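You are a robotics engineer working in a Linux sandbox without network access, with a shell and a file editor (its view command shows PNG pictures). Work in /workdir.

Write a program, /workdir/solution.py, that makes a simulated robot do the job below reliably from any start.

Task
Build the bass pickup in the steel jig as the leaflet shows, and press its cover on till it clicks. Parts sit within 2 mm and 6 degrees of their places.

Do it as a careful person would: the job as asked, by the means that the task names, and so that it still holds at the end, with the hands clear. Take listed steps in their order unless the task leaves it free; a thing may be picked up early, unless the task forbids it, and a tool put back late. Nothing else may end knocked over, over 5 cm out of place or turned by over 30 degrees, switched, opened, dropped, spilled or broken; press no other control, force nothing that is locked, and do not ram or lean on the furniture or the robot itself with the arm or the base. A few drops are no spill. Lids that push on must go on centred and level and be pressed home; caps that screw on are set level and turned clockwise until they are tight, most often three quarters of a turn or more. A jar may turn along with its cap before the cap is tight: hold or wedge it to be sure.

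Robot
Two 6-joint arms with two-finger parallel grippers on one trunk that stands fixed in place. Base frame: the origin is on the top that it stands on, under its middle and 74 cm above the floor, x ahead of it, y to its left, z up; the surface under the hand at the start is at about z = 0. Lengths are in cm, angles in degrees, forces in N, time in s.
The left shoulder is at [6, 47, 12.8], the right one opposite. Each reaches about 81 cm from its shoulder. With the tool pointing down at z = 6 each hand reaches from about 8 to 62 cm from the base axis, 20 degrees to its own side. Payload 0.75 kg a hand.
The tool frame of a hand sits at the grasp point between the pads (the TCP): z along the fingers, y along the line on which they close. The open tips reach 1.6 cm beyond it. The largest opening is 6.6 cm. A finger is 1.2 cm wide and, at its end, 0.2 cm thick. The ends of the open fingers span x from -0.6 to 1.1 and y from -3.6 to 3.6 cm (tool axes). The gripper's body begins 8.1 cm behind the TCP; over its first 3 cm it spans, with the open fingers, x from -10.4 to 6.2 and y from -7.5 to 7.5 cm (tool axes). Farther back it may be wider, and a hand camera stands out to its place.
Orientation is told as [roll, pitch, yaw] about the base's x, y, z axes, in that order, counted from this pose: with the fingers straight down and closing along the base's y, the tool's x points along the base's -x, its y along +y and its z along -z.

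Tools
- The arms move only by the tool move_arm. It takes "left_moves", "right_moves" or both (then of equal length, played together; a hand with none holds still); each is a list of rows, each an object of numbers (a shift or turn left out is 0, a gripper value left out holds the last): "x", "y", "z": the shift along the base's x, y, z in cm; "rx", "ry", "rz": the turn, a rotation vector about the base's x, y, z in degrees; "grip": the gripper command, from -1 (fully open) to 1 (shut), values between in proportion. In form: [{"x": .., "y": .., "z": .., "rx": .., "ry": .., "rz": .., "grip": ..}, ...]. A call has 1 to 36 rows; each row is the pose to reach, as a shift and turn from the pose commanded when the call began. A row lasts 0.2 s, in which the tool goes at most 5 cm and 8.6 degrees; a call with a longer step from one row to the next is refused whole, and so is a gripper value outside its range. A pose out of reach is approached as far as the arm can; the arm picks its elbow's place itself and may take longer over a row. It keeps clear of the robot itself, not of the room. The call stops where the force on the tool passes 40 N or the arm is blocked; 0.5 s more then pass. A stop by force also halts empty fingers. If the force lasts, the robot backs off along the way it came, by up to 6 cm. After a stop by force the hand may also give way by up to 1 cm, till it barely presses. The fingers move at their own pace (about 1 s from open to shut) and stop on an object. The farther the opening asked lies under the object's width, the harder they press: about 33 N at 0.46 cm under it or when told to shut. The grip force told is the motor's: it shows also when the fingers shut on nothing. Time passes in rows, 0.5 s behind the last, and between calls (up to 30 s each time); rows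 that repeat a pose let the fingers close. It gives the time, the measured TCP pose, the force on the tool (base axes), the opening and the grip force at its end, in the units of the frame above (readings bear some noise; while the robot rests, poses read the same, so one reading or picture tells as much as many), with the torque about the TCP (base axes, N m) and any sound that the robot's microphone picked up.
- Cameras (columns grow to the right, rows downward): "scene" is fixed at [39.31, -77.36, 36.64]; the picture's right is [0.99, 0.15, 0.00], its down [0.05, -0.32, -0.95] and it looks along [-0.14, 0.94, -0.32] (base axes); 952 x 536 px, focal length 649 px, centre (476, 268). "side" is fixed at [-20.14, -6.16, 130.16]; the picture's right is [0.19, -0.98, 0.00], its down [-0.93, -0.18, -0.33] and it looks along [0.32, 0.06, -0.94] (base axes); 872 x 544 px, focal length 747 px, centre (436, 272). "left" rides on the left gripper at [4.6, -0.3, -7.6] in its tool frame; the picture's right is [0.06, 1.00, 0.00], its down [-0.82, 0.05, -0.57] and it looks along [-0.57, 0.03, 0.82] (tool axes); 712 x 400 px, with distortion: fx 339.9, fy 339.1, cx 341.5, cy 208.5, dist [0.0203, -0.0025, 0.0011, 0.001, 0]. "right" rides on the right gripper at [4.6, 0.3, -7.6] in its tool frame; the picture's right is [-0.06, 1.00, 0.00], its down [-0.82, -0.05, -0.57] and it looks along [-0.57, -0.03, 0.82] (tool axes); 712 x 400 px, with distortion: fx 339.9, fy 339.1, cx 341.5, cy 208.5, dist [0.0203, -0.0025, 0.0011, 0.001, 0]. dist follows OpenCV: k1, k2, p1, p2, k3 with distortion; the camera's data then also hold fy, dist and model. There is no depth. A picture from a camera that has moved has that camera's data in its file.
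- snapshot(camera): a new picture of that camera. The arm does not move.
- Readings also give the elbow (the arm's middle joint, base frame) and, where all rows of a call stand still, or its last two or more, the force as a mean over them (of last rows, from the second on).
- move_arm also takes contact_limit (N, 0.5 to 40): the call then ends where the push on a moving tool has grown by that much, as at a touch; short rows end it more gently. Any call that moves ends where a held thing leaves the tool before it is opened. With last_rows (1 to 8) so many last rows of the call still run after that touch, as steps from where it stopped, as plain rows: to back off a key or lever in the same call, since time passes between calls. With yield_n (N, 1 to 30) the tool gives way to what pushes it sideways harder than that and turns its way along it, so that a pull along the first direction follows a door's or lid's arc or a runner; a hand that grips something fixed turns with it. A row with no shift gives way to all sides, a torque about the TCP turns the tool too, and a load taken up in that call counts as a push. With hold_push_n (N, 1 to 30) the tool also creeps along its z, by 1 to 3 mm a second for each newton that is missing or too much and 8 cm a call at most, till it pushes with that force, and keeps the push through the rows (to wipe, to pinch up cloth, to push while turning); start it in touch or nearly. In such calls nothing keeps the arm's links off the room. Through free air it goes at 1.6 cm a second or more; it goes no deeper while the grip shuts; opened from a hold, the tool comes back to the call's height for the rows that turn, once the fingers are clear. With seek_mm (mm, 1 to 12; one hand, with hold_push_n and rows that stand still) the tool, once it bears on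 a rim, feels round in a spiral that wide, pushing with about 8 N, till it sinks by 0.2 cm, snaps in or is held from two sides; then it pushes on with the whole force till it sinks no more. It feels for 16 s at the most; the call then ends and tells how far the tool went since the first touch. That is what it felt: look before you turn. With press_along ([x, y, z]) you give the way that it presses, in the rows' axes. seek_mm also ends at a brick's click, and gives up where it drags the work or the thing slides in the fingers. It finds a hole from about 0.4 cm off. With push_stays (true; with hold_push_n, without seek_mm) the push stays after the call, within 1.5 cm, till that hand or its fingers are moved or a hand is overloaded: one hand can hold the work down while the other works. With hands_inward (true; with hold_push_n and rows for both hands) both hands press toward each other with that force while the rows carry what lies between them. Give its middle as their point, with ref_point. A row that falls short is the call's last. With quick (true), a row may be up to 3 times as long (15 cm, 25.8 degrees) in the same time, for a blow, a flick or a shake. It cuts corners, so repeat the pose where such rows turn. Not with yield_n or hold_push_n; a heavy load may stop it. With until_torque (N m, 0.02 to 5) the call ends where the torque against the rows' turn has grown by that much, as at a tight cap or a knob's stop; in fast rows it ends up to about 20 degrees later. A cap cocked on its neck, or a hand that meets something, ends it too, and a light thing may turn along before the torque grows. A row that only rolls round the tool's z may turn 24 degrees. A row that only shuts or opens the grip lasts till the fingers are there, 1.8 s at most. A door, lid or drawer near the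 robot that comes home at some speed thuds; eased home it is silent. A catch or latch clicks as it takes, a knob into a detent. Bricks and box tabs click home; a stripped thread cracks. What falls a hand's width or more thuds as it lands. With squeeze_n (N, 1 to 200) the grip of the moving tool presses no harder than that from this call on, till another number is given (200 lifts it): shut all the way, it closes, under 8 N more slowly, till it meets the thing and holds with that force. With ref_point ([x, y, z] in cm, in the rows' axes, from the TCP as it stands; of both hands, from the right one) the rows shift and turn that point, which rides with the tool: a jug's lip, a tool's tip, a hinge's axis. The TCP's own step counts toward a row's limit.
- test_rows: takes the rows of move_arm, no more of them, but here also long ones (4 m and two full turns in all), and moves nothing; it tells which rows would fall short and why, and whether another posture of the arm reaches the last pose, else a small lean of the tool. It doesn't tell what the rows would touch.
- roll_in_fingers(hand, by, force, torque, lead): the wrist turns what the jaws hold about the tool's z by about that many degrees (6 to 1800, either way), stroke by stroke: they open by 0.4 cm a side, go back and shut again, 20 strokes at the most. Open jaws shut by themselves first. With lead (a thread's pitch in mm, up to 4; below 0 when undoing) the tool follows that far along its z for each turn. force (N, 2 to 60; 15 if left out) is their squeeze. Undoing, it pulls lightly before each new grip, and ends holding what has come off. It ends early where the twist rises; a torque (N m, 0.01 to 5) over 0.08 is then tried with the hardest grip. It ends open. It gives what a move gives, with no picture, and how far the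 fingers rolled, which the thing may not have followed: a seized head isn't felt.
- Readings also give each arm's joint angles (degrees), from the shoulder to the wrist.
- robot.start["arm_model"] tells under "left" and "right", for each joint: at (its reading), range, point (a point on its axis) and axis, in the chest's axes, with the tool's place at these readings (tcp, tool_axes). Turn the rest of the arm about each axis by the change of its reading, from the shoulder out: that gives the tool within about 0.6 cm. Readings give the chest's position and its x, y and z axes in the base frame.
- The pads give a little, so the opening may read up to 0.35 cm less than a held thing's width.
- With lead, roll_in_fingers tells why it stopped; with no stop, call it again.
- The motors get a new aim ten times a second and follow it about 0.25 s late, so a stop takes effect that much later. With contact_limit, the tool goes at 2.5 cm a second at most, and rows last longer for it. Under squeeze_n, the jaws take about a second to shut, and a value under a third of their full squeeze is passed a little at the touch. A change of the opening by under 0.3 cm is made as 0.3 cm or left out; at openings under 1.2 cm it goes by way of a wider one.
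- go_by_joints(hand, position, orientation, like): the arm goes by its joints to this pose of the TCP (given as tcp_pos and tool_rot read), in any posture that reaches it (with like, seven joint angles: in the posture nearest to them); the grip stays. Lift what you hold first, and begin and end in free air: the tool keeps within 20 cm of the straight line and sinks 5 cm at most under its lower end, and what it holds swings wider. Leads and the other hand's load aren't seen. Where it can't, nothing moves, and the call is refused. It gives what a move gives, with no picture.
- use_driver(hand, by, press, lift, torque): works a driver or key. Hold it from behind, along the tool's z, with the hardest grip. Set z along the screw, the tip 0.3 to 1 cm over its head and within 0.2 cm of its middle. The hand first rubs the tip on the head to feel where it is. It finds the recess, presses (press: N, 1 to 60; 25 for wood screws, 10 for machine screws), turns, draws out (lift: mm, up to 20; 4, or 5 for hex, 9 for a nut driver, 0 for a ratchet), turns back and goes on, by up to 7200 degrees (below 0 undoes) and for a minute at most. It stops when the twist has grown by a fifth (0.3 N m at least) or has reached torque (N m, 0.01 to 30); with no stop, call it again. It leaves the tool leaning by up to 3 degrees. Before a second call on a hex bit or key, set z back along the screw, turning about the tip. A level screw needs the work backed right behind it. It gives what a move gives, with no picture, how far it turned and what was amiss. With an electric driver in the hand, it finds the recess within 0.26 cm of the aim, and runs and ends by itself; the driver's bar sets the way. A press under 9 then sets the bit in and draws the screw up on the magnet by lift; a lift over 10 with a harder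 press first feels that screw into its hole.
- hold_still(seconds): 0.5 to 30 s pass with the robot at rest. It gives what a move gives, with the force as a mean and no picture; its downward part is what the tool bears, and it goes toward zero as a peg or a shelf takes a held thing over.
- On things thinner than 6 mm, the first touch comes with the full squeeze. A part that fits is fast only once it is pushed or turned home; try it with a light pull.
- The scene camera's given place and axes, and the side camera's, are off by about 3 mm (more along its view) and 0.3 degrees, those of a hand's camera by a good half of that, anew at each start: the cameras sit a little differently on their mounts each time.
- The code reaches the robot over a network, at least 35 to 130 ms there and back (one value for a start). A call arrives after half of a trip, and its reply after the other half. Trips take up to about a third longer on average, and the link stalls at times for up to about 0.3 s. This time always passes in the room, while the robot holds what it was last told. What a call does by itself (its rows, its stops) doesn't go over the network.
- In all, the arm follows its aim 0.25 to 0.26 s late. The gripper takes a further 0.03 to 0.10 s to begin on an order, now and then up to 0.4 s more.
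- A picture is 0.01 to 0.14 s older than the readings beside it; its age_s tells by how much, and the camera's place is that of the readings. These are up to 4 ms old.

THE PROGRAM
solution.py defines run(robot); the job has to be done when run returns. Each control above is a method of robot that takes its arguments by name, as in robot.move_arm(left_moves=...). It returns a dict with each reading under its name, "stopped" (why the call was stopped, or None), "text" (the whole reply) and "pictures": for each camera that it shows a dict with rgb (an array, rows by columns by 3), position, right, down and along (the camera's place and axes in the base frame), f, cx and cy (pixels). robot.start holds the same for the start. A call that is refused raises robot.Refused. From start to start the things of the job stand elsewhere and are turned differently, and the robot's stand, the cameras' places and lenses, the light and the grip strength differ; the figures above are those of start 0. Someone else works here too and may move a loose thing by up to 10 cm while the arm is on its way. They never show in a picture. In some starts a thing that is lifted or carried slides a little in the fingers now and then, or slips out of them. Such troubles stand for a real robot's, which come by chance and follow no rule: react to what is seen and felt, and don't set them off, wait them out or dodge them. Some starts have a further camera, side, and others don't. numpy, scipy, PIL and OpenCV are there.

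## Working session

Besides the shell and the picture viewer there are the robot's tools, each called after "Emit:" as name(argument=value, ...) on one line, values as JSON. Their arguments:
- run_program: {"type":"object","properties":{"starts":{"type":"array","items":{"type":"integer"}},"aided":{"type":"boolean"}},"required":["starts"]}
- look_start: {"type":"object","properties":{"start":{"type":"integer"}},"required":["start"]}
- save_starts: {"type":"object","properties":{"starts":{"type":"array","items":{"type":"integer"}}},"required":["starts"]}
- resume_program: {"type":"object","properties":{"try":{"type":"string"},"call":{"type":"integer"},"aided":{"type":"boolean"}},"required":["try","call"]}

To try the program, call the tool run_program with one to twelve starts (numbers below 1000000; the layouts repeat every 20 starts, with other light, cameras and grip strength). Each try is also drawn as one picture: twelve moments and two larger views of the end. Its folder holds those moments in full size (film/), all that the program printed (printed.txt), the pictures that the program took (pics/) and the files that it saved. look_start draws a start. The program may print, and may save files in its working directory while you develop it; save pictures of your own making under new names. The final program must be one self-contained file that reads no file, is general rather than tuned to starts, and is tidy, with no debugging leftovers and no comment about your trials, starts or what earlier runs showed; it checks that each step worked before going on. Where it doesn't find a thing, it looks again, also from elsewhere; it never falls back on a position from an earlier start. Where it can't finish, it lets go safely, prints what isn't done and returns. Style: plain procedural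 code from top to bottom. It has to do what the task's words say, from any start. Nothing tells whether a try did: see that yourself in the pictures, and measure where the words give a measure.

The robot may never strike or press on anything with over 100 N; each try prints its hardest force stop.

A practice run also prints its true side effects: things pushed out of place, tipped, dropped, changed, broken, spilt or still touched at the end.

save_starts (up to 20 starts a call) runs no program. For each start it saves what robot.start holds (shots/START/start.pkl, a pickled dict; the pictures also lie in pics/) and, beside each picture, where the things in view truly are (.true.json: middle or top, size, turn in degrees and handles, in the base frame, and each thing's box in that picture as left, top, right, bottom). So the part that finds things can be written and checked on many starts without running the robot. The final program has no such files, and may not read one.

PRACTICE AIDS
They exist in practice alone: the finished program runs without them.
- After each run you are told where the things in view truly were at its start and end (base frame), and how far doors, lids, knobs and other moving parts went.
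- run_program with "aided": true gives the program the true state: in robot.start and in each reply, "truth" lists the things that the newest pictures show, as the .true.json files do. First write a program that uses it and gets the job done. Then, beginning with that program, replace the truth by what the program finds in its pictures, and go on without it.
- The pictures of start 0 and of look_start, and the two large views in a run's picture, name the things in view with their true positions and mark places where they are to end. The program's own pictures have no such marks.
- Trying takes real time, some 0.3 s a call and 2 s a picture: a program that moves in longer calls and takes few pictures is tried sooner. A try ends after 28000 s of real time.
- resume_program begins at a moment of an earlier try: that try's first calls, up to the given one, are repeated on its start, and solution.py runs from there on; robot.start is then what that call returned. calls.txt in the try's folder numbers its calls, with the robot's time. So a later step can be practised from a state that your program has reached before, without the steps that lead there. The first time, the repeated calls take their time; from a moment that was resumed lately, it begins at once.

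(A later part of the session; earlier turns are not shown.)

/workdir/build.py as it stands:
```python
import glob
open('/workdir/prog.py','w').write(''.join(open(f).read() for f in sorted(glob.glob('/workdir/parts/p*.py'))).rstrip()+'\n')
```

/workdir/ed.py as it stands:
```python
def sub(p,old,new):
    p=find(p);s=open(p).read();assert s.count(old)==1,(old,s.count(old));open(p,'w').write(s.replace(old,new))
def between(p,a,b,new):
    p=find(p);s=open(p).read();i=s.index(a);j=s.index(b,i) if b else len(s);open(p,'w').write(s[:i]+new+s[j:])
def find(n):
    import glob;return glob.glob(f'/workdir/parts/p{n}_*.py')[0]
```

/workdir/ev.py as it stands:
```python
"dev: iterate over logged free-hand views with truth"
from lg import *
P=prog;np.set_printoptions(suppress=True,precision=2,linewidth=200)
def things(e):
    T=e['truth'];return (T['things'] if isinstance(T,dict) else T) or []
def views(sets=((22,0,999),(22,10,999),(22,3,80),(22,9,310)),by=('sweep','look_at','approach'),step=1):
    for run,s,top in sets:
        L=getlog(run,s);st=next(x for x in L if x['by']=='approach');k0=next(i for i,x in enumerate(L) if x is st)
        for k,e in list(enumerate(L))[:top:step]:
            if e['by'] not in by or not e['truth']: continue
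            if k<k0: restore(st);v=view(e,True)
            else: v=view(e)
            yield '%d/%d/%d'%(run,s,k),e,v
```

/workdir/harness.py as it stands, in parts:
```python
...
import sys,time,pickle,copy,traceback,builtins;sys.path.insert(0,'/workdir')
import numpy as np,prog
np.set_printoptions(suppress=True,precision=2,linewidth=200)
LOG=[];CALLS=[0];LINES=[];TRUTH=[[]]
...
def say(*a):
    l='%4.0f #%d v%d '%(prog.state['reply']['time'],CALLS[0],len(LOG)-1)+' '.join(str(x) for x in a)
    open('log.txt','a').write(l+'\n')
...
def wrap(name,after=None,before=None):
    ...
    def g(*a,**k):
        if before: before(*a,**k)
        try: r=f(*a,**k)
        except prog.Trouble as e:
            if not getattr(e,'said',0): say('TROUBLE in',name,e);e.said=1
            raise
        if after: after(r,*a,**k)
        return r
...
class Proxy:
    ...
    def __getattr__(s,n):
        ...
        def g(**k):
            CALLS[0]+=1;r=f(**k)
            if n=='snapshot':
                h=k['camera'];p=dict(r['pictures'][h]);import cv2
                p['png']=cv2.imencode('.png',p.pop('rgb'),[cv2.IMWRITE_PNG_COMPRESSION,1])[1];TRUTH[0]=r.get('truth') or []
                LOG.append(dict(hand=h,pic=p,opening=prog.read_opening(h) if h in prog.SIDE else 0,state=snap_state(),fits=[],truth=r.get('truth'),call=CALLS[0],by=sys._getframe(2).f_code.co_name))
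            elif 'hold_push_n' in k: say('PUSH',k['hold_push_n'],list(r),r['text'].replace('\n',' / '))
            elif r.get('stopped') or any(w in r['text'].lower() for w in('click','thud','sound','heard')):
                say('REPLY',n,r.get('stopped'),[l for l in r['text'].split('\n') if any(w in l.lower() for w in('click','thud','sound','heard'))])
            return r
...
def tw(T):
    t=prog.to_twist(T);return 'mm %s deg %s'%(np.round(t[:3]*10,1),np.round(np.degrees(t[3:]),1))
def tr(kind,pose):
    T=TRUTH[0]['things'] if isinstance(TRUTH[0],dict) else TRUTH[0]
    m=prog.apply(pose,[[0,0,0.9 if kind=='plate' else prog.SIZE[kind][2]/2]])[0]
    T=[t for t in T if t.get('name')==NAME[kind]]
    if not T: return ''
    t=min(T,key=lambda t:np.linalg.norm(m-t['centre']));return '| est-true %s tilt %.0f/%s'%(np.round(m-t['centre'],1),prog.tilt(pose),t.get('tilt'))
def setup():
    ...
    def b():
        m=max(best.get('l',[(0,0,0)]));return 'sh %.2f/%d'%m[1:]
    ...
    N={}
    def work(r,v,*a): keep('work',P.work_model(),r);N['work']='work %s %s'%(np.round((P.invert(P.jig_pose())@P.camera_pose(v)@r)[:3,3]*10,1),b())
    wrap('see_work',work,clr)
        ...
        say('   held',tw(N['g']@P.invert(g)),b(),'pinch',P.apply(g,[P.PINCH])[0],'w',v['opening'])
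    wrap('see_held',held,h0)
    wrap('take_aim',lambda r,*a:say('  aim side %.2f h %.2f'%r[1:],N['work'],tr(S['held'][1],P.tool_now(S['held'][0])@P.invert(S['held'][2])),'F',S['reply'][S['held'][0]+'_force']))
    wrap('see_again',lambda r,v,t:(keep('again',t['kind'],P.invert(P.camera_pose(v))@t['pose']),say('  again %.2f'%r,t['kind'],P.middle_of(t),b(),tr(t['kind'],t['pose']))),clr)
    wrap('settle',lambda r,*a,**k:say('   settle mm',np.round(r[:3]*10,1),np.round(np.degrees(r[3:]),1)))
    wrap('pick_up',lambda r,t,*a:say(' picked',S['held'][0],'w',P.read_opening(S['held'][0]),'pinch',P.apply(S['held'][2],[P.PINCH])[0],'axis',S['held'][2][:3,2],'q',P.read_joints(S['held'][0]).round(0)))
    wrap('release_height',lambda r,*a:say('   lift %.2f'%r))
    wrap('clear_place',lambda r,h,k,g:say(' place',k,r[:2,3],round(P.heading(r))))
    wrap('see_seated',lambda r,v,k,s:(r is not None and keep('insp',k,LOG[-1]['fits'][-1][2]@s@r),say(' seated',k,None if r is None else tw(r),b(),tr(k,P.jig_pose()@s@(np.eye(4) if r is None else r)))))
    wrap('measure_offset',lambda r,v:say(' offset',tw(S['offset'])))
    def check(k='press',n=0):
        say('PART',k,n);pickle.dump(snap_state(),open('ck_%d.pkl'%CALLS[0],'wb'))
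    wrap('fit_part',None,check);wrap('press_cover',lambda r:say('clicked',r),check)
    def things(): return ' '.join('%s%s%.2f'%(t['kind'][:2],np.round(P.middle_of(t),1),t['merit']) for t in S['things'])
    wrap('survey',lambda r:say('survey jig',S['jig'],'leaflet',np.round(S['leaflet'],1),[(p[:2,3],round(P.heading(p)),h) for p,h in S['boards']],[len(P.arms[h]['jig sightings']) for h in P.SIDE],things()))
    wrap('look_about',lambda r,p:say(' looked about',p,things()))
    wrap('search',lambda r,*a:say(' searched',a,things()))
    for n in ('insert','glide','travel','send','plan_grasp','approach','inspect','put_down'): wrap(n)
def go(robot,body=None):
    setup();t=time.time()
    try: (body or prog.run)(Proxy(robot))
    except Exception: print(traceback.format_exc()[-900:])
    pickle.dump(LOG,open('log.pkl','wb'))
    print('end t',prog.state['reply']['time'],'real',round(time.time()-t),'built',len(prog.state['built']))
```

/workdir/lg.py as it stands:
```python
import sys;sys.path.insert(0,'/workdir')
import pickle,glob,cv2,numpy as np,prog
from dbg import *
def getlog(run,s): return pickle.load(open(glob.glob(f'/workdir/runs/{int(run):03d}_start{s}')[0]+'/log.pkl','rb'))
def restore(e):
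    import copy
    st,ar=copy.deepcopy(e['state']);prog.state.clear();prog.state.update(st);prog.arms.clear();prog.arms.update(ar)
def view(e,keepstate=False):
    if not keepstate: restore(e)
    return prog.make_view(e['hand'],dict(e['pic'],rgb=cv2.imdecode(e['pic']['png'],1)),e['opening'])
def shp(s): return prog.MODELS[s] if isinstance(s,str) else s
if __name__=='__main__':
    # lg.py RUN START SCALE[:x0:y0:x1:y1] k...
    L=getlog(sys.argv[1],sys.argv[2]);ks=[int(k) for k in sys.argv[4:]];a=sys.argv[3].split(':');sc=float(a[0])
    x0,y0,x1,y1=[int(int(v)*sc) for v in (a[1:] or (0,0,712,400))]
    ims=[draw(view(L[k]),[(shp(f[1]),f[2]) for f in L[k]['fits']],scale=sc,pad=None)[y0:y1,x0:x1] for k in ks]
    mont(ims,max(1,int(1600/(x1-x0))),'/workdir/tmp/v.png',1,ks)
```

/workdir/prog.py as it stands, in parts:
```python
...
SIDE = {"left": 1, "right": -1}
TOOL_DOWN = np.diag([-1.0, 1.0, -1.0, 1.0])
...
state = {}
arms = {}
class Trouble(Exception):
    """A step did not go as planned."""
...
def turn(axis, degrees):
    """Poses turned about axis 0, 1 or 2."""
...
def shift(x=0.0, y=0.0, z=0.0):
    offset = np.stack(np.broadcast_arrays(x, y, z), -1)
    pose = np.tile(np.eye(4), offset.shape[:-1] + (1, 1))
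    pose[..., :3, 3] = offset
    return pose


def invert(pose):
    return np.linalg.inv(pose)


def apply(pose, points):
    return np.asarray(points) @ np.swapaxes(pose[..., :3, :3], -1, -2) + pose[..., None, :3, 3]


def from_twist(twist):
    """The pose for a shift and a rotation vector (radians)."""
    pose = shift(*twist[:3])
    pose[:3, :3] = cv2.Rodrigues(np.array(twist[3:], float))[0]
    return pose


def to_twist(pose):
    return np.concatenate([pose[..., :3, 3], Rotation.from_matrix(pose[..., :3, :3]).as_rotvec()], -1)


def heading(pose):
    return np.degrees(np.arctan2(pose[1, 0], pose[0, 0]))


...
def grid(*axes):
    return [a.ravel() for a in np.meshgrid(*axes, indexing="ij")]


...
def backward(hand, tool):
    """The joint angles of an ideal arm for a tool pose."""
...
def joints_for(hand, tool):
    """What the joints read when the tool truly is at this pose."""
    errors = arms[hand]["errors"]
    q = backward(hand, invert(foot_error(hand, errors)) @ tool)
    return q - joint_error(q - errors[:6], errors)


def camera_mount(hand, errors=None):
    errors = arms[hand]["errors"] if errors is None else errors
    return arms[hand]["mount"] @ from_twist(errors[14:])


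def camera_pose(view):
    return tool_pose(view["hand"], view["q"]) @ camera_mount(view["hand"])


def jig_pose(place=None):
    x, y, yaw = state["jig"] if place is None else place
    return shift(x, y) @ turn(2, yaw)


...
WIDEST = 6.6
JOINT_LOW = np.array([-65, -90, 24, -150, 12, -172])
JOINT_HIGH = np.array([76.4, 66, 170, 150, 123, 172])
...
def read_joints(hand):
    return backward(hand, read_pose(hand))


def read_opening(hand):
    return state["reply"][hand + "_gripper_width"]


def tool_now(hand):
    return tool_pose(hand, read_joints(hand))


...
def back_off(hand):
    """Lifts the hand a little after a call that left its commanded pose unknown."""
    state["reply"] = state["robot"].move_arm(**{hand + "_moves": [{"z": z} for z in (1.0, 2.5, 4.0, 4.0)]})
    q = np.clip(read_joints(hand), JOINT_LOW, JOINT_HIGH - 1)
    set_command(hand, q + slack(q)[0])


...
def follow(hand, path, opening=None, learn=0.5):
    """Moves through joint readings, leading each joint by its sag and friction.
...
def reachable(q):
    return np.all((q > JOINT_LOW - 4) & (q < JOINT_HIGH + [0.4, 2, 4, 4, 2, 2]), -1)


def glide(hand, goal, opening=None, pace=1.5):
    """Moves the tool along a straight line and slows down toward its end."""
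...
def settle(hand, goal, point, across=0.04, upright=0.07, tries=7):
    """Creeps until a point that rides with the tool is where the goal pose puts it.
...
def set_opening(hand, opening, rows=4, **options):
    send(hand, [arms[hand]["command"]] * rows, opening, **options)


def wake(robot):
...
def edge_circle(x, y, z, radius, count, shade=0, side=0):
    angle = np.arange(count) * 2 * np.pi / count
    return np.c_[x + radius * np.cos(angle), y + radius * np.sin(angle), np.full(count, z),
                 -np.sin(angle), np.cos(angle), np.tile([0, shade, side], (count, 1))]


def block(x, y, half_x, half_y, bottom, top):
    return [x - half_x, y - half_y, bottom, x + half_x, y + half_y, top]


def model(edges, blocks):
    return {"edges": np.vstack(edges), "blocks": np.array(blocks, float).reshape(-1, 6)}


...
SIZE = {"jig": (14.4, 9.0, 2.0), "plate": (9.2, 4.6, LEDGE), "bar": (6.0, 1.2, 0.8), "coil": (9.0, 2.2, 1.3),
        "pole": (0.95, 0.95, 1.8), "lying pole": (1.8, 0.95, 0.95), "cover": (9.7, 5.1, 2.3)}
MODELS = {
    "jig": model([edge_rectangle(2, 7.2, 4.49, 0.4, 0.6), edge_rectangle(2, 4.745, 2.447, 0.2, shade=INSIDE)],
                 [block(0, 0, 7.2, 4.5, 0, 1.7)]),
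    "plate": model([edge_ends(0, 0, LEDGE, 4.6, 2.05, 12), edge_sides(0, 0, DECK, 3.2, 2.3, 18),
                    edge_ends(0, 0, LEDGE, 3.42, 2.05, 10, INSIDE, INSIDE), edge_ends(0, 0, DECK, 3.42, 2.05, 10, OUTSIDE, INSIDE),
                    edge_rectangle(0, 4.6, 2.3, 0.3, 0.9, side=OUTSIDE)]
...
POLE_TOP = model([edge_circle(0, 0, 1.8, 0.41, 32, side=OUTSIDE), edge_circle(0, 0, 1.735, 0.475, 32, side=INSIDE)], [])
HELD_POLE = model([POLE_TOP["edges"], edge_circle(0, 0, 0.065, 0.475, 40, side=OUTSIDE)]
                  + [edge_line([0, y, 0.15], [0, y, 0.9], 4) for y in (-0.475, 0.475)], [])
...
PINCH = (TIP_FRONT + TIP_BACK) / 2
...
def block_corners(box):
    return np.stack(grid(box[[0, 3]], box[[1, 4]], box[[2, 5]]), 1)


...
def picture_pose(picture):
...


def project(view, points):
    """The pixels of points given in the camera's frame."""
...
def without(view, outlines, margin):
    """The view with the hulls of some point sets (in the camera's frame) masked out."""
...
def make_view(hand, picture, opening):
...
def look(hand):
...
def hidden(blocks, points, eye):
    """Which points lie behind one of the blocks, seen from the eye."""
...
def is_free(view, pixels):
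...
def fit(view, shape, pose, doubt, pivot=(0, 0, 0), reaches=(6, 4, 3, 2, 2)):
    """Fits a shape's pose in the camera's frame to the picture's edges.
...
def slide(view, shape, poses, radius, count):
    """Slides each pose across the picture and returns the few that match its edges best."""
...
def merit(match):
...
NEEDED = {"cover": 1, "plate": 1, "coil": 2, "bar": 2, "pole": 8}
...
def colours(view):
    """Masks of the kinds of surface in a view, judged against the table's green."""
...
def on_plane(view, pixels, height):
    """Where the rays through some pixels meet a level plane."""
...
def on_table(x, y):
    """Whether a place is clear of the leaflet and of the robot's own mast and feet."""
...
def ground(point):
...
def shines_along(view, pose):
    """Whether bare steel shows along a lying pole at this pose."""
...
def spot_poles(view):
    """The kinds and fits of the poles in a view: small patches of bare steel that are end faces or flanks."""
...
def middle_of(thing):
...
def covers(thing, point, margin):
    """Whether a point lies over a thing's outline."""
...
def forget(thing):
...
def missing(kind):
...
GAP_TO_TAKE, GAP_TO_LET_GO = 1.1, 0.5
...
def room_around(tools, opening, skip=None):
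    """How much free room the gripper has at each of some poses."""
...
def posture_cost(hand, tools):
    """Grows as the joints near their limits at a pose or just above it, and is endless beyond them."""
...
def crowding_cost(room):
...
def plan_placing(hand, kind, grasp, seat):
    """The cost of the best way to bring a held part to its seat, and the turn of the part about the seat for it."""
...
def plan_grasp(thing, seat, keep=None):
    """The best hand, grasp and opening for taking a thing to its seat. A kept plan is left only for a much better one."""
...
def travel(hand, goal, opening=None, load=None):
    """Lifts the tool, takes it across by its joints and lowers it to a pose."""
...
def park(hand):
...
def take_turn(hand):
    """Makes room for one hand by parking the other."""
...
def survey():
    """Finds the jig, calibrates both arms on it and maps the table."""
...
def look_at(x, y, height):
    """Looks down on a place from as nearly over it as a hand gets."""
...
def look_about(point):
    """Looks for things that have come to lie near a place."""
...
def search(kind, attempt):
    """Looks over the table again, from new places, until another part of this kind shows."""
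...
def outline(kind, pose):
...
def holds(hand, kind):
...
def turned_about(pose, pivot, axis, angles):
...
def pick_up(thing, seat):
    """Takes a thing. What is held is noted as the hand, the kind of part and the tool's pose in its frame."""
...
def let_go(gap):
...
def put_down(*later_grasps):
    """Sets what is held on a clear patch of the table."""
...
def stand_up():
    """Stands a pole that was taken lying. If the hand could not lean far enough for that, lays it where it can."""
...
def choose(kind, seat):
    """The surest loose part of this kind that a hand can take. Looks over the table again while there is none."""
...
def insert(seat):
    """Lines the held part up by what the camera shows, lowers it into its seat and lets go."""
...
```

```bash
cd /workdir && cp -r parts parts_c5 && grep -h "again" runs/022_start{0,10,9,3}/log.txt | awk '{k=$6; if($6=="lying")k="lying"; for(i=1;i<=NF;i++) if($i=="sh"){split($(i+1),a,"/"); print k, a[1]}}' | sort | awk '{v[$1]=v[$1]" "$2} END{for(k in v) print k":"v[k]}'
cat > /tmp/e1.py <<'EOF'
import sys;sys.path.insert(0,'/workdir')
from ed import sub,between
# --- p2
sub(2,'def settle(hand, goal, point, across=0.04, upright=0.07, tries=7):','def settle(hand, goal, point, across, upright, tries=2):')
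sub(2,'''        ease = 1 + 0.1 * attempt
        if attempt == tries or (np.hypot(*miss[:2]) + 3 * max(abs(miss[5]) - 0.004, 0) < across * ease
                                and abs(miss[2]) < upright * ease and np.hypot(*miss[3:5]) < 0.025):''',
'''        if attempt == tries or (np.hypot(*miss[:2]) + 3 * max(abs(miss[5]) - 0.004, 0) < across
                                and abs(miss[2]) < upright and np.hypot(*miss[3:5]) < 0.025):''')
# --- p3
sub(3,'''def model(edges, blocks):
    return {"edges": np.vstack(edges), "blocks": np.array(blocks, float).reshape(-1, 6)}
''','''def model(edges, blocks, slips=()):
    """A shape: its edges, the blocks that hide edges, and the shifts by which a fit of it may go astray."""
    return {"edges": np.vstack(edges), "blocks": np.array(blocks, float).reshape(-1, 6), "slips": slips}


def lengthwise(*steps):
    return shift(np.outer(steps, [1, -1]).ravel())
''')
sub(3,'''for x in PINS for y in ROWS]),
    "bar"''','''for x in PINS for y in ROWS], lengthwise(0.2, 0.6, 1.2)),
    "bar"''')
sub(3,'''side=OUTSIDE)], [block(0, 0, 3, 0.6, 0, 0.8)]),''','''side=OUTSIDE)], [block(0, 0, 3, 0.6, 0, 0.8)],
                 lengthwise(0.2, 0.4, 0.6, 0.8, 1.0, 1.2)),''')
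sub(3,'''[block(0, 0, 4.5, 1.1, 0, 1.2)]),''','''[block(0, 0, 4.5, 1.1, 0, 1.2)], lengthwise(0.2, 0.4, 0.9, 1.8)),''')
sub(3,'''[block(0, 0, 4.85, 2.55, 0, 2.3)]),''','''[block(0, 0, 4.85, 2.55, 0, 2.3)], lengthwise(0.2, 1.8)),''')
between(3,'def make_view(','            "focal"','''def make_view(hand, picture):
    opening = read_opening(hand)
    view = {"hand": hand, "q": read_joints(hand), "opening": opening, "image": picture["rgb"].astype(np.float32), "cache": {},
''')
sub(3,'["pictures"][hand], read_opening(hand))','["pictures"][hand])')
between(3,'def locate(',None,'''def unslipped(view, shape, match, doubt, pivot=(0, 0, 0)):
    """A fit, or a clearly better one a little way off: a long shape's sides match wherever its ends are."""
    rivals = [fit(view, shape, match["pose"] @ slip, doubt, pivot, (4, 3, 2, 2)) for slip in shape["slips"]]
    return max([match] + [rival for rival in rivals if merit(rival) > 1.05 * merit(match)], key=merit)


def locate(view, shape, poses, doubt, radius, count=4, pivot=(0, 0, 0)):
    """The best fit of a shape near any of some guessed poses."""
    fits = [fit(view, shape, pose, doubt, pivot, (4, 3, 2, 2)) for pose in slide(view, shape, poses, radius, count)]
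    return unslipped(view, shape, max(fits, key=merit), doubt, pivot)


def track(view, shape, poses, doubt, radius, pivot=(0, 0, 0)):
    """The fit of a shape at the first pose, unless one farther off is clearly better."""
    near = fit(view, shape, poses[0], doubt, pivot)
    far = locate(view, shape, poses, doubt, radius, 3, pivot)
    return far if merit(far) > 1.1 * merit(near) else near


''')
# --- p4
between(4,'def shines_along(','def middle_of(','''def spot_poles(view):
    """The kinds and fits of the poles in a view. An end face is round and evenly lit, a flank is long and glints."""
    to_camera, found = invert(camera_pose(view)), []
    mask = cv2.morphologyEx(colours(view)["steel"] * view["free"], cv2.MORPH_OPEN, np.ones((3, 3)))
    count, labels, stats, middles = cv2.connectedComponentsWithStats(mask)
    for label in range(1, count):
        middle = middles[label]
        standing, lying = (to_camera @ shift(*on_plane(view, middle, ground(on_plane(view, middle, z + 0.45)[0]) + z)[0])
                           @ shift(z=-z) for z in (1.8, 0.8))
        scale = view["focal"][0] / max(standing[2, 3] - 1.5, 3)
        if scale < 7 or not 0.12 < stats[label, 4] / scale ** 2 < 2.5:
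            continue
        rows, columns = np.nonzero(labels == label)
        spreads, axes = np.linalg.eigh(np.cov(on_plane(view, np.c_[columns, rows], 1.3)[:, :2].T))
        light = view["image"][rows, columns].mean(1)
        length, glint = np.sqrt(spreads[1] / max(spreads[0], 1e-6)), np.percentile(light, 90) / np.median(light)
        if length < 1.7 and glint < 1.3:
            match = locate(view, MODELS["pole"], [standing], [1, 1, 0.35, 0.02, 0.02, 0.01], int(0.7 * scale), 2)
            if match["share"] > 0.85 and match["count"] >= 18:
                found.append(("pole", match))
        elif length > 1.5 and glint > 1.2:
            yaws = np.degrees(np.arctan2(axes[1, 1], axes[0, 1])) + np.array([0, -10, 10, -20, 20])
            match = locate(view, MODELS["lying pole"], lying @ turn(2, yaws),
                           [1, 1, 0.3, 0.01, 0.02, 0.2], int(0.5 * scale), 3, (0, 0, 0.475))
            if match["share"] > 0.55 and match["count"] >= 27:
                found.append(("lying pole", match))
    return found


''')
sub(4,'''def ground(point):
    return BOARD if any(np.all(abs(invert(pose) @ [*point[:2], 0, 1])[:2] < half) for pose, half in state["boards"]) else 0
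''','''def ground(point, margin=0):
    """The height of the table or of a board at a place, or within a margin of it."""
    near = [np.all(abs(invert(pose) @ [*point[:2], 0, 1])[:2] < half + margin) for pose, half in state["boards"]]
    return BOARD if any(near) else 0
''')
between(4,'def update(','def missing(','''def forget(thing):
    state["things"] = [other for other in state["things"] if other is not thing]


def loose(kind):
    """The known loose parts of a kind, standing or lying."""
    return [thing for thing in state["things"] if thing["kind"].split()[-1] == kind.split()[-1]]


def update(thing, pose, spread):
    """Merges a new measurement into what is known of a thing, or starts afresh if the two disagree."""
    if pose[:3, 0] @ thing["pose"][:3, 0] < 0:
        flip = np.diag([-1.0, -1, 1] * 2)
        pose, spread = pose @ HALF_TURN, flip @ spread @ flip
    change = to_twist(invert(thing["pose"]) @ pose)
    weight = np.linalg.inv(thing["spread"] + spread)
    gain = thing["spread"] @ weight
    if change @ weight @ change < 30:
        pose = thing["pose"] @ from_twist(gain @ change)
        spread = (np.eye(6) - gain) @ thing["spread"] + np.diag([0.04] * 3 + [0.004] * 3) ** 2
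    thing.update(pose=pose, spread=spread)
    for twin in loose(thing["kind"]):
        if twin is not thing and covers(thing, middle_of(twin), 0.1):
            forget(twin)


''')
sub(4,'''            if not -0.8 < middle[2] - SIZE[kind][2] / 2 < 2.6 or not on_table(*middle[:2]) or covers(jig, middle, 0.5) \\
''','''            if not -0.8 < middle[2] - SIZE[kind][2] / 2 < ground(middle, 3) + 1.6 \\
                    or not on_table(*middle[:2]) or covers(jig, middle, 0.2) \\
''')
sub(4,'''for thing in state["things"] if sought in thing["kind"] and covers(thing, middle, 0.6)), None)''','''for thing in loose(kind) if covers(thing, middle, 0.6)), None)''')
sub(4,'''(old is not skip and (old["kind"], kind) == ("lying pole", "pole"))''','''(old is not skip and old["kind"] != kind)''')
sub(4,'''elif old is not skip and old["kind"] == kind and new''','''elif old is not skip and new''')
# --- p5
sub(5,'"bar": 0.42','"bar": 0.36')
sub(5,'''def seat_of(kind, number):
    """Where a part belongs, in the jig's frame, given how the base plate was seen to sit."""''','''def work_pose():
    """The frame of the work: the jig's, but for how the base plate sits in the play of its pocket."""
    return jig_pose() @ state["offset"]


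def seat_of(kind, number):
    """Where a part belongs, in the frame of the work."""''')
sub(5,'return state["offset"] @ shift(x, y, POCKET_FLOOR + z)','return shift(x, y, POCKET_FLOOR + z)')
sub(5,'(kind, jig_pose() @ seat_of(kind, number))','(kind, work_pose() @ seat_of(kind, number))')
# --- p6
sub(6,'["pictures"][hand], read_opening(hand))','["pictures"][hand])')
between(6,'    def count():','    rows = np.arange(12','''    known, side = len(loose(kind)), -1 if kind in ("pole", "cover") else 1
''')
sub(6,'if count() > known:','if len(loose(kind)) > known:')
EOF
python3 /tmp/e1.py && echo ok
```

```text
pole: 0.40 0.46 0.48 0.53 0.53 0.53 0.57 0.58 0.58 0.58 0.61 0.61 0.61 0.62 0.62 0.62 0.62 0.62 0.62 0.62 0.62 0.62 0.63 0.65 0.66 0.67 0.67 0.67 0.67 0.67 0.68 0.70 0.70 0.71 0.71 0.75 0.75 0.75 0.75 0.75 0.75 0.79 0.79 0.79 0.79 0.82 0.83 0.84 0.87 0.88 0.88 0.92 0.92 0.92 0.92 0.92 0.92 0.92 0.92 0.92 0.95 0.96 0.96 0.96 0.96 0.96 0.96 1.00 1.00 1.00 1.00 1.00 1.00 1.00 1.00 1.00 1.00 1.00 1.00 1.00 1.00 1.00 1.00 1.00 1.00 1.00 1.00 1.00 1.00 1.00 1.00 1.00 1.00 1.00 1.00 1.00 1.00 1.00 1.00 1.00 1.00 1.00 1.00 1.00 1.00 1.00 1.00 1.00 1.00
plate: 0.86 0.88 0.90 0.90 0.92 0.92 0.93 0.95
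lying: 0.57 0.61 0.80 0.84
cover: 0.93 0.95
coil: 0.72 0.73 0.76 0.76 0.77 0.78 0.82 0.85 0.85 0.86 0.87 0.87 0.87 0.89 0.89 0.90 0.90 0.90 0.90 0.91 0.91 0.91 0.92 0.92 0.92 0.93 0.94 0.94 0.94 0.94 0.94 0.94 0.95 0.96 0.96 0.96 0.97 0.97
bar: 0.44 0.61 0.81 0.85 0.85 0.86 0.86 0.87 0.87 0.89 0.89 0.89 0.90 0.90 0.90 0.90 0.91 0.92 0.93 0.93 0.93 0.93 0.93 0.93 0.94 0.94 0.94 0.94 0.96 0.96
ok
```

```bash
cd /workdir && cat > /tmp/e2.py <<'EOF'
import sys;sys.path.insert(0,'/workdir')
from ed import sub,between
sub(2,'def glide(hand, goal, opening=None, pace=1.5):','def glide(hand, goal, opening=None, pace=1.5, learn=0.5):')
sub(2,'''    follow(hand, np.clip(path, JOINT_LOW - 4, JOINT_HIGH + [0.4, 2, 4, 4, 2, 2]), opening)''','''    follow(hand, np.clip(path, FARTHEST_LOW, FARTHEST_HIGH), opening, learn)''')
sub(2,'(q > JOINT_LOW - 4) & (q < JOINT_HIGH + [0.4, 2, 4, 4, 2, 2])','(q > FARTHEST_LOW) & (q < FARTHEST_HIGH)')
sub(2,'np.minimum(q + step, JOINT_HIGH + [0.4, 2, 4, 4, 2, 2])','np.minimum(q + step, FARTHEST_HIGH)')
sub(2,'''JOINT_HIGH = np.array([76.4, 66, 170, 150, 123, 172])
''','''JOINT_HIGH = np.array([76.4, 66, 170, 150, 123, 172])
FARTHEST_LOW, FARTHEST_HIGH = JOINT_LOW - 4, JOINT_HIGH + [0.4, 2, 4, 4, 2, 2]
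''')
sub(7,'if match["share"] < 0.55 or match["count"] < 0.3','if match["share"] < (0.8 if kind == "pole" else 0.55) or match["count"] < 0.3')
sub(7,'settle(hand, thing["pose"] @ grasp, PINCH, 0.09, 0.1, 3)','settle(hand, thing["pose"] @ grasp, PINCH, 0.12, 0.12, 3)')
sub(7,'invert(grasp)[:3, 3], 0.3, 0.12, 2)','invert(grasp)[:3, 3], 0.3, 0.12)')
between(7,'def choose(',None,'''def choose(kind, seat):
    """The surest loose part of this kind that a hand can take. Looks over the table again while there is none."""
    for attempt in range(4):
        if attempt:
            state["things"] = [thing for thing in state["things"] if kind not in thing["kind"] or "lean" in thing]
            search(kind, attempt)
        for thing in sorted(loose(kind), key=lambda thing: ("lean" not in thing, thing["kind"] != kind, -thing["merit"])):
            try:
                plan_grasp(thing, seat)
                return thing
            except Trouble as trouble:
                print(trouble)
                for other in state["things"]:
                    if kind not in other["kind"] and np.linalg.norm(middle_of(other) - middle_of(thing)) < 6:
                        forget(other)
    return None


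# ---------------------------------------------------------------- seeing the work

PLAY = shift(*grid([-0.12, 0, 0.12], [-0.12, 0, 0.12]))


def moved_model(shape, pose):
    edges = shape["edges"]
    corners = [apply(pose, block_corners(box)) for box in shape["blocks"]]
    return model([np.c_[apply(pose, edges[:, :3]), edges[:, 3:6] @ pose[:3, :3].T, edges[:, 6:]]],
                 [[*points.min(0), *points.max(0)] for points in corners])


def work_model(names):
    """The edges of the jig or of built parts in the frame of the work, hidden by all that stands there."""
    shapes = {step: moved_model(MODELS[step[0]], seat_of(*step)) for step in state["built"]}
    shapes["jig"] = moved_model(MODELS["jig"], invert(state["offset"]))
    edges = np.vstack([shapes[name]["edges"] for name in names])
    return model([edges[edges[:, 2] > 1.95]], np.vstack([shape["blocks"] for shape in shapes.values()]), PLAY)


def is_clear(match):
    return match["count"] > 20 and match["share"] > 0.5


def note_offset(change, share=1.0):
    """Notes that the base plate sits a little differently in the jig than was thought."""
    pose = state["offset"] @ from_twist(to_twist(change) * share)
    state["offset"] = shift(*np.clip(pose[:2, 3], -0.17, 0.17)) @ turn(2, np.clip(heading(pose), -2, 2))


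def see_work(view, kind, seat, pose):
    """The work's pose in the camera's frame, going by the part that bears a seat and leaving out the one at a pose."""
    view, built = without(view, [outline(kind, pose)], 5), state["built"]
    expected = invert(camera_pose(view)) @ work_pose()
    whole = track(view, work_model(["jig"] + built), [expected], [0.2, 0.2, 0.1, 0.006, 0.006, 0.01], 14)
    if whole["share"] < 0.35 or whole["count"] < 15:
        raise Trouble("the work in the jig cannot be made out")
    if not built:
        return whole["pose"]
    shape, doubt = work_model(built), [0.1, 0.1, 0.02, 0.002, 0.002, 0.012]
    parts = unslipped(view, shape, fit(view, shape, whole["pose"], doubt, reaches=(3, 2, 2)), doubt)
    if not is_clear(parts):
        return whole["pose"]
    jig = fit(view, work_model(["jig"]), whole["pose"], doubt)
    if is_clear(jig):
        note_offset(invert(jig["pose"]) @ parts["pose"], 0.5)
    bearers = {"pole": [("coil", int(seat[1, 3] < 0))], "cover": built}.get(kind, built[:1])
    bearer = fit(view, work_model(bearers), parts["pose"], [0.04, 0.04, 0.01, 0.001, 0.001, 0.006], reaches=(3, 2, 2))
    return (bearer if is_clear(bearer) else parts)["pose"]


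def see_seated(view, kind, seat):
    """The pose of a part at or near its seat, in the seat's frame, or None if it does not show there."""
    work = see_work(view, kind, seat, invert(camera_pose(view)) @ work_pose() @ seat)
    around = moved_model(work_model(["jig"]), invert(seat))["blocks"]
    shape = dict(MODELS[kind], blocks=np.vstack([MODELS[kind]["blocks"], around]))
    match = track(view, shape, [work @ seat], [0.3, 0.3, 0.3, 0.06, 0.06, 0.06], 20, (0, 0, SIZE[kind][2]))
    return invert(work @ seat) @ match["pose"] if match["share"] > 0.55 else None


def sits_well(kind, error):
    """Whether every end of a part is close to where it belongs."""
    ends = np.array([[x, y, 2] for x, y in ((1, 0), (-1, 0), (0, 1), (0, -1))]) * SIZE[kind] / 2
    miss = apply(error, ends) - ends
    return abs(miss[:, :2]).max() < 0.2 and miss[:, 2].max() < (0.6 if kind == "cover" else 0.2)


def holds_pole(view, seat):
    """Whether a hole in a coil shows the bright end of a pole rather than its dark depth. None if it is hidden."""
    pose = see_work(view, "pole", seat, invert(camera_pose(view)) @ work_pose() @ seat) @ seat
    lights = []
    for points in (np.vstack([edge_circle(0, 0, 1.8, radius, 12) for radius in (0.12, 0.28)]), edge_circle(0, 0, 1.3, 0.85, 24)):
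        pixels = project(view, apply(pose, points[:, :3]))
        free = is_free(view, pixels)
        if free.mean() < 0.7:
            return None
        x, y = np.round(pixels[free]).astype(int).T
        lights.append(view["image"][y, x].mean(1))
    return bool(np.percentile(lights[0], 30) > 0.7 * np.median(lights[1]))


def is_seated(view, kind, number):
    if kind == "pole":
        return holds_pole(view, seat_of(kind, number))
    error = see_seated(view, kind, seat_of(kind, number))
    return error is not None and sits_well(kind, error)


def review(kind):
    """Looks down on the work and, where two views agree, corrects the list of built parts of a kind."""
    doubted = [(kind, number) for number in range(NEEDED[kind]) if kind == "pole" or (kind, number) not in state["built"]]
    for aside in (-2, 2):
        views = look_at(state["jig"][0], state["jig"][1] + aside, 11)
        doubted = [step for step in doubted for view in views if is_seated(view, *step) == (step not in state["built"])]
        if not doubted:
            return
    state["built"] = [step for step in STEPS if (step in state["built"]) != (step in doubted)]


# ---------------------------------------------------------------- building

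ENTRY = {"plate": 0.25, "bar": 0.38, "coil": 0.75, "pole": 1.3, "cover": 2.1}
STEPS = [(kind, number) for kind in ("plate", "bar", "coil", "pole", "cover") for number in range(NEEDED[kind])]


def see_held(view):
    """Measures anew how the held part sits in the fingers."""
    hand, kind, grasp = state["held"]
    pinch, mount = apply(grasp, [PINCH])[0], camera_mount(hand)
    if kind == "pole":
        shape, pitches, doubt = HELD_POLE, (0, -10, 10, -20, 20, -32, 32), [0.2, 0.03, 0.12, 0.02, 0.06, 0.005]
    else:
        shape, pitches, doubt = MODELS[kind], (0, -7, 7, -14, 14), [0.25, 0.05, 0.15, 0.05, 0.06, 0.03]
    match = track(view, shape, turned_about(invert(grasp @ mount), pinch, 1, pitches), doubt, 20, pinch)
    if match["share"] < 0.5:
        raise Trouble("the %s cannot be made out in the fingers" % kind)
    state["held"] = hand, kind, invert(mount @ match["pose"])


def pole_has_shifted(view):
    hand, _, grasp = state["held"]
    expected, top = invert(grasp @ camera_mount(hand)), (0, 0, 1.8)
    match = fit(view, POLE_TOP, expected, [0.1, 0.03, 0.03, 0.01, 0.01, 0.005], top, (4, 3, 2))
    return match["share"] < 0.4 or np.linalg.norm(apply(match["pose"], [top]) - apply(expected, [top])) > 0.1


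def take_aim(seat, measure, wary=False):
    """Looks at the held part and its seat. Returns the seat's pose and the part's miss, sideways and upward."""
    hand, kind, _ = state["held"]
    view = look(hand)
    if not holds(hand, kind):
        raise Trouble("the %s slipped out of the fingers" % kind)
    if measure:
        see_held(view)
    part = invert(state["held"][2] @ camera_mount(hand))
    aim = see_work(view, kind, seat, part) @ seat
    miss = to_twist(invert(aim) @ part)
    sideways = np.hypot(*miss[:2]) + abs(miss[5]) * max(SIZE[kind][0] - 1, 0) / 2
    return camera_pose(view) @ aim, np.inf if wary and pole_has_shifted(view) else sideways, miss[2]


def release_height(seat):
    """How far over its seat the held part is when the opening fingers just have room."""
    _, kind, grasp = state["held"]
    lifts = np.arange(0, 1.1, 0.04)
    free = room_around(shift(z=lifts) @ work_pose() @ seat @ grasp, SIZE[kind][1] + GAP_TO_LET_GO) > 0.1
    if not free.any() or lifts[np.argmax(free)] > ENTRY[kind] + 0.15:
        raise Trouble("the %s is held so that the fingers have no room" % kind)
    return lifts[np.argmax(free)]


def first_stop(seat):
    """The tool's pose for a first look: over the seat or, for a pole, with the jig's bright steel behind it."""
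    hand, kind, grasp = state["held"]
    part = shift(z=ENTRY[kind] + 1.2) @ seat
    if kind == "pole":
        middle, eye = part[:3, 3] + [0, 0, 0.9], (part @ grasp @ camera_mount(hand))[:3, 3]
        behind = eye + (middle - eye) * (eye[2] - 2) / (eye[2] - middle[2])
        aside = shift(y=np.sign(seat[1, 3]) * 3.5 - behind[1]) @ part
        if reachable(joints_for(hand, work_pose() @ aside @ grasp)):
            part = aside
    return work_pose() @ part @ grasp


def lower(seat, aim, wary):
    """Lowers the held part. Returns whether it has got to where it drops into its seat when let go."""
    hand, kind, grasp = state["held"]
    entry, lift = ENTRY[kind], release_height(seat)
    depth = max(lift, entry - 0.55)
    glide(hand, shift(z=depth) @ aim @ grasp, pace=0.3, learn=0)
    for step in range(3):
        aim, sideways, height = take_aim(seat, kind != "pole", wary)
        grasp = state["held"][2]
        if height < entry - 0.27 and sideways < 0.22:
            if height > lift + 0.2:
                glide(hand, shift(z=lift - height) @ tool_now(hand), pace=0.35, learn=0)
            return True
        if depth > entry - 0.45 and height < entry + 0.1 and sideways < 0.08 + 0.015 * step:
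            return True
        if step == 2 or sideways > (0.14 if kind == "pole" else 0.35):
            break
        if kind != "pole" and sideways > 0.08:
            settle(hand, shift(z=height) @ aim @ grasp, invert(grasp)[:3, 3], 0.04, 1, 1)
        if height > depth + 0.2 and (kind == "pole" or sideways < 0.08 or height > entry + 0.1):
            glide(hand, shift(z=depth - height) @ tool_now(hand), pace=0.3, learn=0)
    glide(hand, shift(z=max(entry + 0.7 - height, 0.3)) @ tool_now(hand), pace=0.6)
    return False


def insert(seat):
    """Lines the held part up by what the camera shows, lowers it into its seat and lets go."""
    hand, kind, grasp = state["held"]
    seat = seat @ plan_placing(hand, kind, grasp, work_pose() @ seat)[1]
    travel(hand, first_stop(seat), load=outline(kind, invert(grasp)))
    for attempt in range(5):
        if attempt and kind == "pole":
            glide(hand, first_stop(seat))
        aim, sideways, height = take_aim(seat, True)
        wary = kind == "pole" and attempt < 3
        for step in range(3):
            if sideways == np.inf or (sideways < 0.08 + 0.02 * step and height < ENTRY[kind] + 0.6):
                break
            grasp = state["held"][2]
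            hover = shift(z=ENTRY[kind] + 0.35) @ aim @ grasp
            if sideways > 0.3 or height > ENTRY[kind] + 0.6:
                glide(hand, hover, pace=0.5)
            settle(hand, hover, invert(grasp)[:3, 3], 0.06, 0.22)
            aim, sideways, height = take_aim(seat, kind != "pole", wary)
        if sideways < 0.25 and lower(seat, aim, wary):
            let_go(GAP_TO_LET_GO)
            return
        if sideways >= 0.25:
            glide(hand, shift(z=0.5) @ tool_now(hand))
    raise Trouble("the %s does not go into its seat" % kind)


def look_for_lost(kind, place):
    if np.linalg.norm(place[:2] - state["jig"][:2]) < 12:
        review(kind)
    look_about(place)


def inspect(kind, number):
    """Checks the part that was just let go. One that sits badly is listed as a loose thing again."""
    hand, seat = state["working"], seat_of(kind, number)
    set_opening(hand, WIDEST)
    view = look(hand)
    error = (np.eye(4) if holds_pole(view, seat) else None) if kind == "pole" else see_seated(view, kind, seat)
    if error is None:
        look_for_lost(kind, (work_pose() @ seat)[:3, 3])
        raise Trouble("the %s does not show in its seat" % kind)
    if not sits_well(kind, error):
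        state["things"].append({"kind": kind, "pose": work_pose() @ seat @ error, "merit": 1, "lean": 0.1,
                                "spread": np.diag([0.2, 0.2, 0.2, 0.1, 0.1, 0.05]) ** 2})
        raise Trouble("the %s sits badly" % kind)
    if kind == "plate":
        note_offset(error)
    state["built"].append((kind, number))
    if kind == "pole" and not missing(kind):
        review(kind)


def free_hand():
    """After some trouble: puts down what is still held, or looks for what was lost."""
    if "held" in state:
        hand, kind, _ = state["held"]
        if holds(hand, kind):
            put_down()
        else:
            place = tool_now(hand)[:3, 3]
            let_go(GAP_TO_TAKE)
            look_for_lost(kind.split()[-1], place)


def steps_left():
    return [step for step in STEPS if step not in state["built"]]


def fit_part(kind, number):
    """Takes a loose part of this kind and puts it in its seat, or stands it up first. Returns whether there was one."""
    seat = seat_of(kind, number)
    thing = choose(kind, work_pose() @ seat)
    if thing is None:
        return False
    pick_up(thing, work_pose() @ seat)
    if thing["kind"] == "lying pole":
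        stand_up()
    else:
        insert(seat)
        inspect(kind, number)
    return True


def build():
    """Fits the parts in their order, and goes on after troubles for as long as the work gains ground."""
    most, rounds = 0, 0
    while rounds < 12:
        try:
            free_hand()
            if not steps_left() or not fit_part(*steps_left()[0]):
                return
        except Trouble as trouble:
            print(trouble)
        rounds = 0 if len(state["built"]) > most else rounds + 1
        most = max(most, len(state["built"]))


def press_cover():
    """Presses on the middle of the cover with the shut fingertips. Returns whether it clicked."""
    seat = work_pose() @ seat_of("cover", 0)
    spin, pitch = grid([0, 180, 90, 270], [0, -8, 8, -16, 16, -24, 24])
    presses = shift(z=SIZE["cover"][2]) @ turn(2, spin) @ turn(1, pitch) @ TOOL_DOWN @ shift(*-PINCH)
    tools = seat @ presses
    cost = (pitch / 12) ** 2 + 0.5 * (spin % 180 > 0) + crowding_cost(room_around(shift(z=1) @ tools, 0))
    costs = {hand: cost + posture_cost(hand, tools) + 0.4 * (hand != state["working"]) for hand in SIDE}
    hand = min(costs, key=lambda hand: costs[hand].min())
    best = costs[hand].argmin()
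    take_turn(hand)
    for force in (22, 26, 30):
        travel(hand, shift(z=3) @ tools[best], WIDEST)
        view = look(hand)
        cover = track(view, MODELS["cover"], [invert(camera_pose(view)) @ seat], [0.3, 0.3, 0.3, 0.03, 0.03, 0.03], 20)
        set_opening(hand, 0)
        glide(hand, shift(z=0.1) @ camera_pose(view) @ cover["pose"] @ presses[best], pace=0.6)
        state["reply"] = state["robot"].move_arm(**{hand + "_moves": [{"z": 0}] * 20}, hold_push_n=force)
        sound = str(state["reply"].get("heard"))
        back_off(hand)
        if "snap" in sound or "click" in sound:
            return True
    return False


def run(robot):
    wake(robot)
    try:
        survey()
        build()
        free_hand()
        if steps_left():
            print("Not done:", ", ".join("%s %d" % (kind, number + 1) for kind, number in steps_left()))
        elif press_cover():
            print("The pickup is built and its cover has clicked home.")
        else:
            print("Not done: the cover was pressed, but no click was heard.")
    except Trouble as trouble:
        print("Not done:", trouble)
    park(state["working"])
''')
EOF
python3 /tmp/e2.py && python3 - <<'EOF'
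import re
s=open('/workdir/harness.py').read()
s=s.replace("import numpy as np,prog\n","import numpy as np,prog,cv2\ncv2.setNumThreads(1)\nclass Cap(BaseException): pass\nLIM={'t0':time.time(),'troubles':0,'max':9,'real':2700}\n")
s=s.replace("say('TROUBLE in',name,e);e.said=1","say('TROUBLE in',name,e);e.said=1;LIM['troubles']+=name!='plan_grasp'")
s=s.replace("            CALLS[0]+=1;r=f(**k)\n","            if LIM['troubles']>LIM['max'] or time.time()-LIM['t0']>LIM['real']: raise Cap()\n            CALLS[0]+=1;r=f(**k)\n")
s=s.replace("LOG.append(dict(hand=h,pic=p,","LOG.append(dict(hand=h,pic=p,q=prog.read_joints(h) if h in prog.SIDE else 0,")
s=s.replace("keep('work',P.work_model(),r);N['work']='work %s %s'%(np.round((P.invert(P.jig_pose())@P.camera_pose(v)@r)[:3,3]*10,1),b())",
 "keep('work',P.work_model(['jig']+S['built']),r);N['work']='work %s off %s %s'%(np.round((P.invert(P.work_pose())@P.camera_pose(v)@r)[:3,3]*10,1),np.round(S['offset'][:2,3]*10,1),b())")
s=s.replace("tr(k,P.jig_pose()@s@","tr(k,P.work_pose()@s@")
s=s.replace("    wrap('measure_offset',lambda r,v:say(' offset',tw(S['offset'])))\n","    wrap('holds_pole',lambda r,v,s:say(' hole',s[:2,3],r))\n    wrap('review',lambda r,k:say(' reviewed',k,[n for kk,n in S['built'] if kk==k]))\n    wrap('lower',lambda r,*a:say('  lowered',r))\n")
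s=s.replace("    except Exception: print(traceback.format_exc()[-900:])","    except Cap: print('CAPPED',LIM['troubles'])\n    except Exception: print(traceback.format_exc()[-900:])")
s=s.replace("'built',len(prog.state['built']))","'built',len(prog.state['built']),'calls',CALLS[0],'pics',len(LOG))")
open('/workdir/harness.py','w').write(s)
s=open('/workdir/lg.py').read()
s=s.replace("    return prog.make_view(e['hand'],dict(e['pic'],rgb=cv2.imdecode(e['pic']['png'],1)),e['opening'])",
"""    h=e['hand'];q=e['q'] if 'q' in e else prog.backward(h,prog.picture_pose(e['pic'])@prog.invert(prog.arms[h]['mount']))
    keep=prog.read_joints,prog.read_opening;prog.read_joints=lambda h:q;prog.read_opening=lambda h:e['opening']
    v=prog.make_view(h,dict(e['pic'],rgb=cv2.imdecode(e['pic']['png'],1)));prog.read_joints,prog.read_opening=keep
    return v""")
open('/workdir/lg.py','w').write(s)
EOF
python3 build.py && python3 -m pyflakes prog.py 2>/dev/null; cat > t23.py <<'EOF'
"finder precision/recall on logged views"
from ev import *
import time,collections
C=collections.Counter();t0=time.time()
for tag,e,v in views(step=2):
    cam=P.camera_pose(v);T=[t for t in things(e) if t['name']=='pole piece'];hit=set()
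    for kind,m in P.spot_poles(v):
        mid=P.middle_of({'kind':kind,'pose':cam@m['pose']})
        if np.hypot(*(mid[:2]-P.state['jig'][:2]))<8 or not P.on_table(*mid[:2]): continue
        d=[np.linalg.norm((mid-t['centre'])[:2]) for t in T]
        if d and min(d)<1.2:
            t=T[int(np.argmin(d))];ok=(t['tilt']>45)==(kind!='pole');C[kind,'ok' if ok else 'wrongkind']+=1;hit.add(int(np.argmin(d)))
        else: C[kind,'false']+=1;print('false',tag,kind,mid,round(m['share'],2))
    for i,t in enumerate(T):
        pc=P.apply(P.invert(cam),[t['centre']]);px=P.project(v,pc+[[-.7,0,0],[.7,0,0],[0,.9,0],[0,-.9,0]])
        if i not in hit and P.is_free(v,px).all() and pc[0,2]<32 and np.hypot(*(np.array(t['centre'][:2])-P.state['jig'][:2]))>8: C['lying' if t['tilt']>45 else 'pole','missed']+=1
print(C,time.time()-t0)
EOF
timeout 560 python3 t23.py
```

```text
false 22/3/68 pole [ 21.79 -25.91   1.  ] 1.0
Counter({('pole', 'ok'): 99, ('lying pole', 'ok'): 38, ('pole', 'missed'): 17, ('lying', 'missed'): 2, ('pole', 'false'): 1}) 30.02988624572754
```

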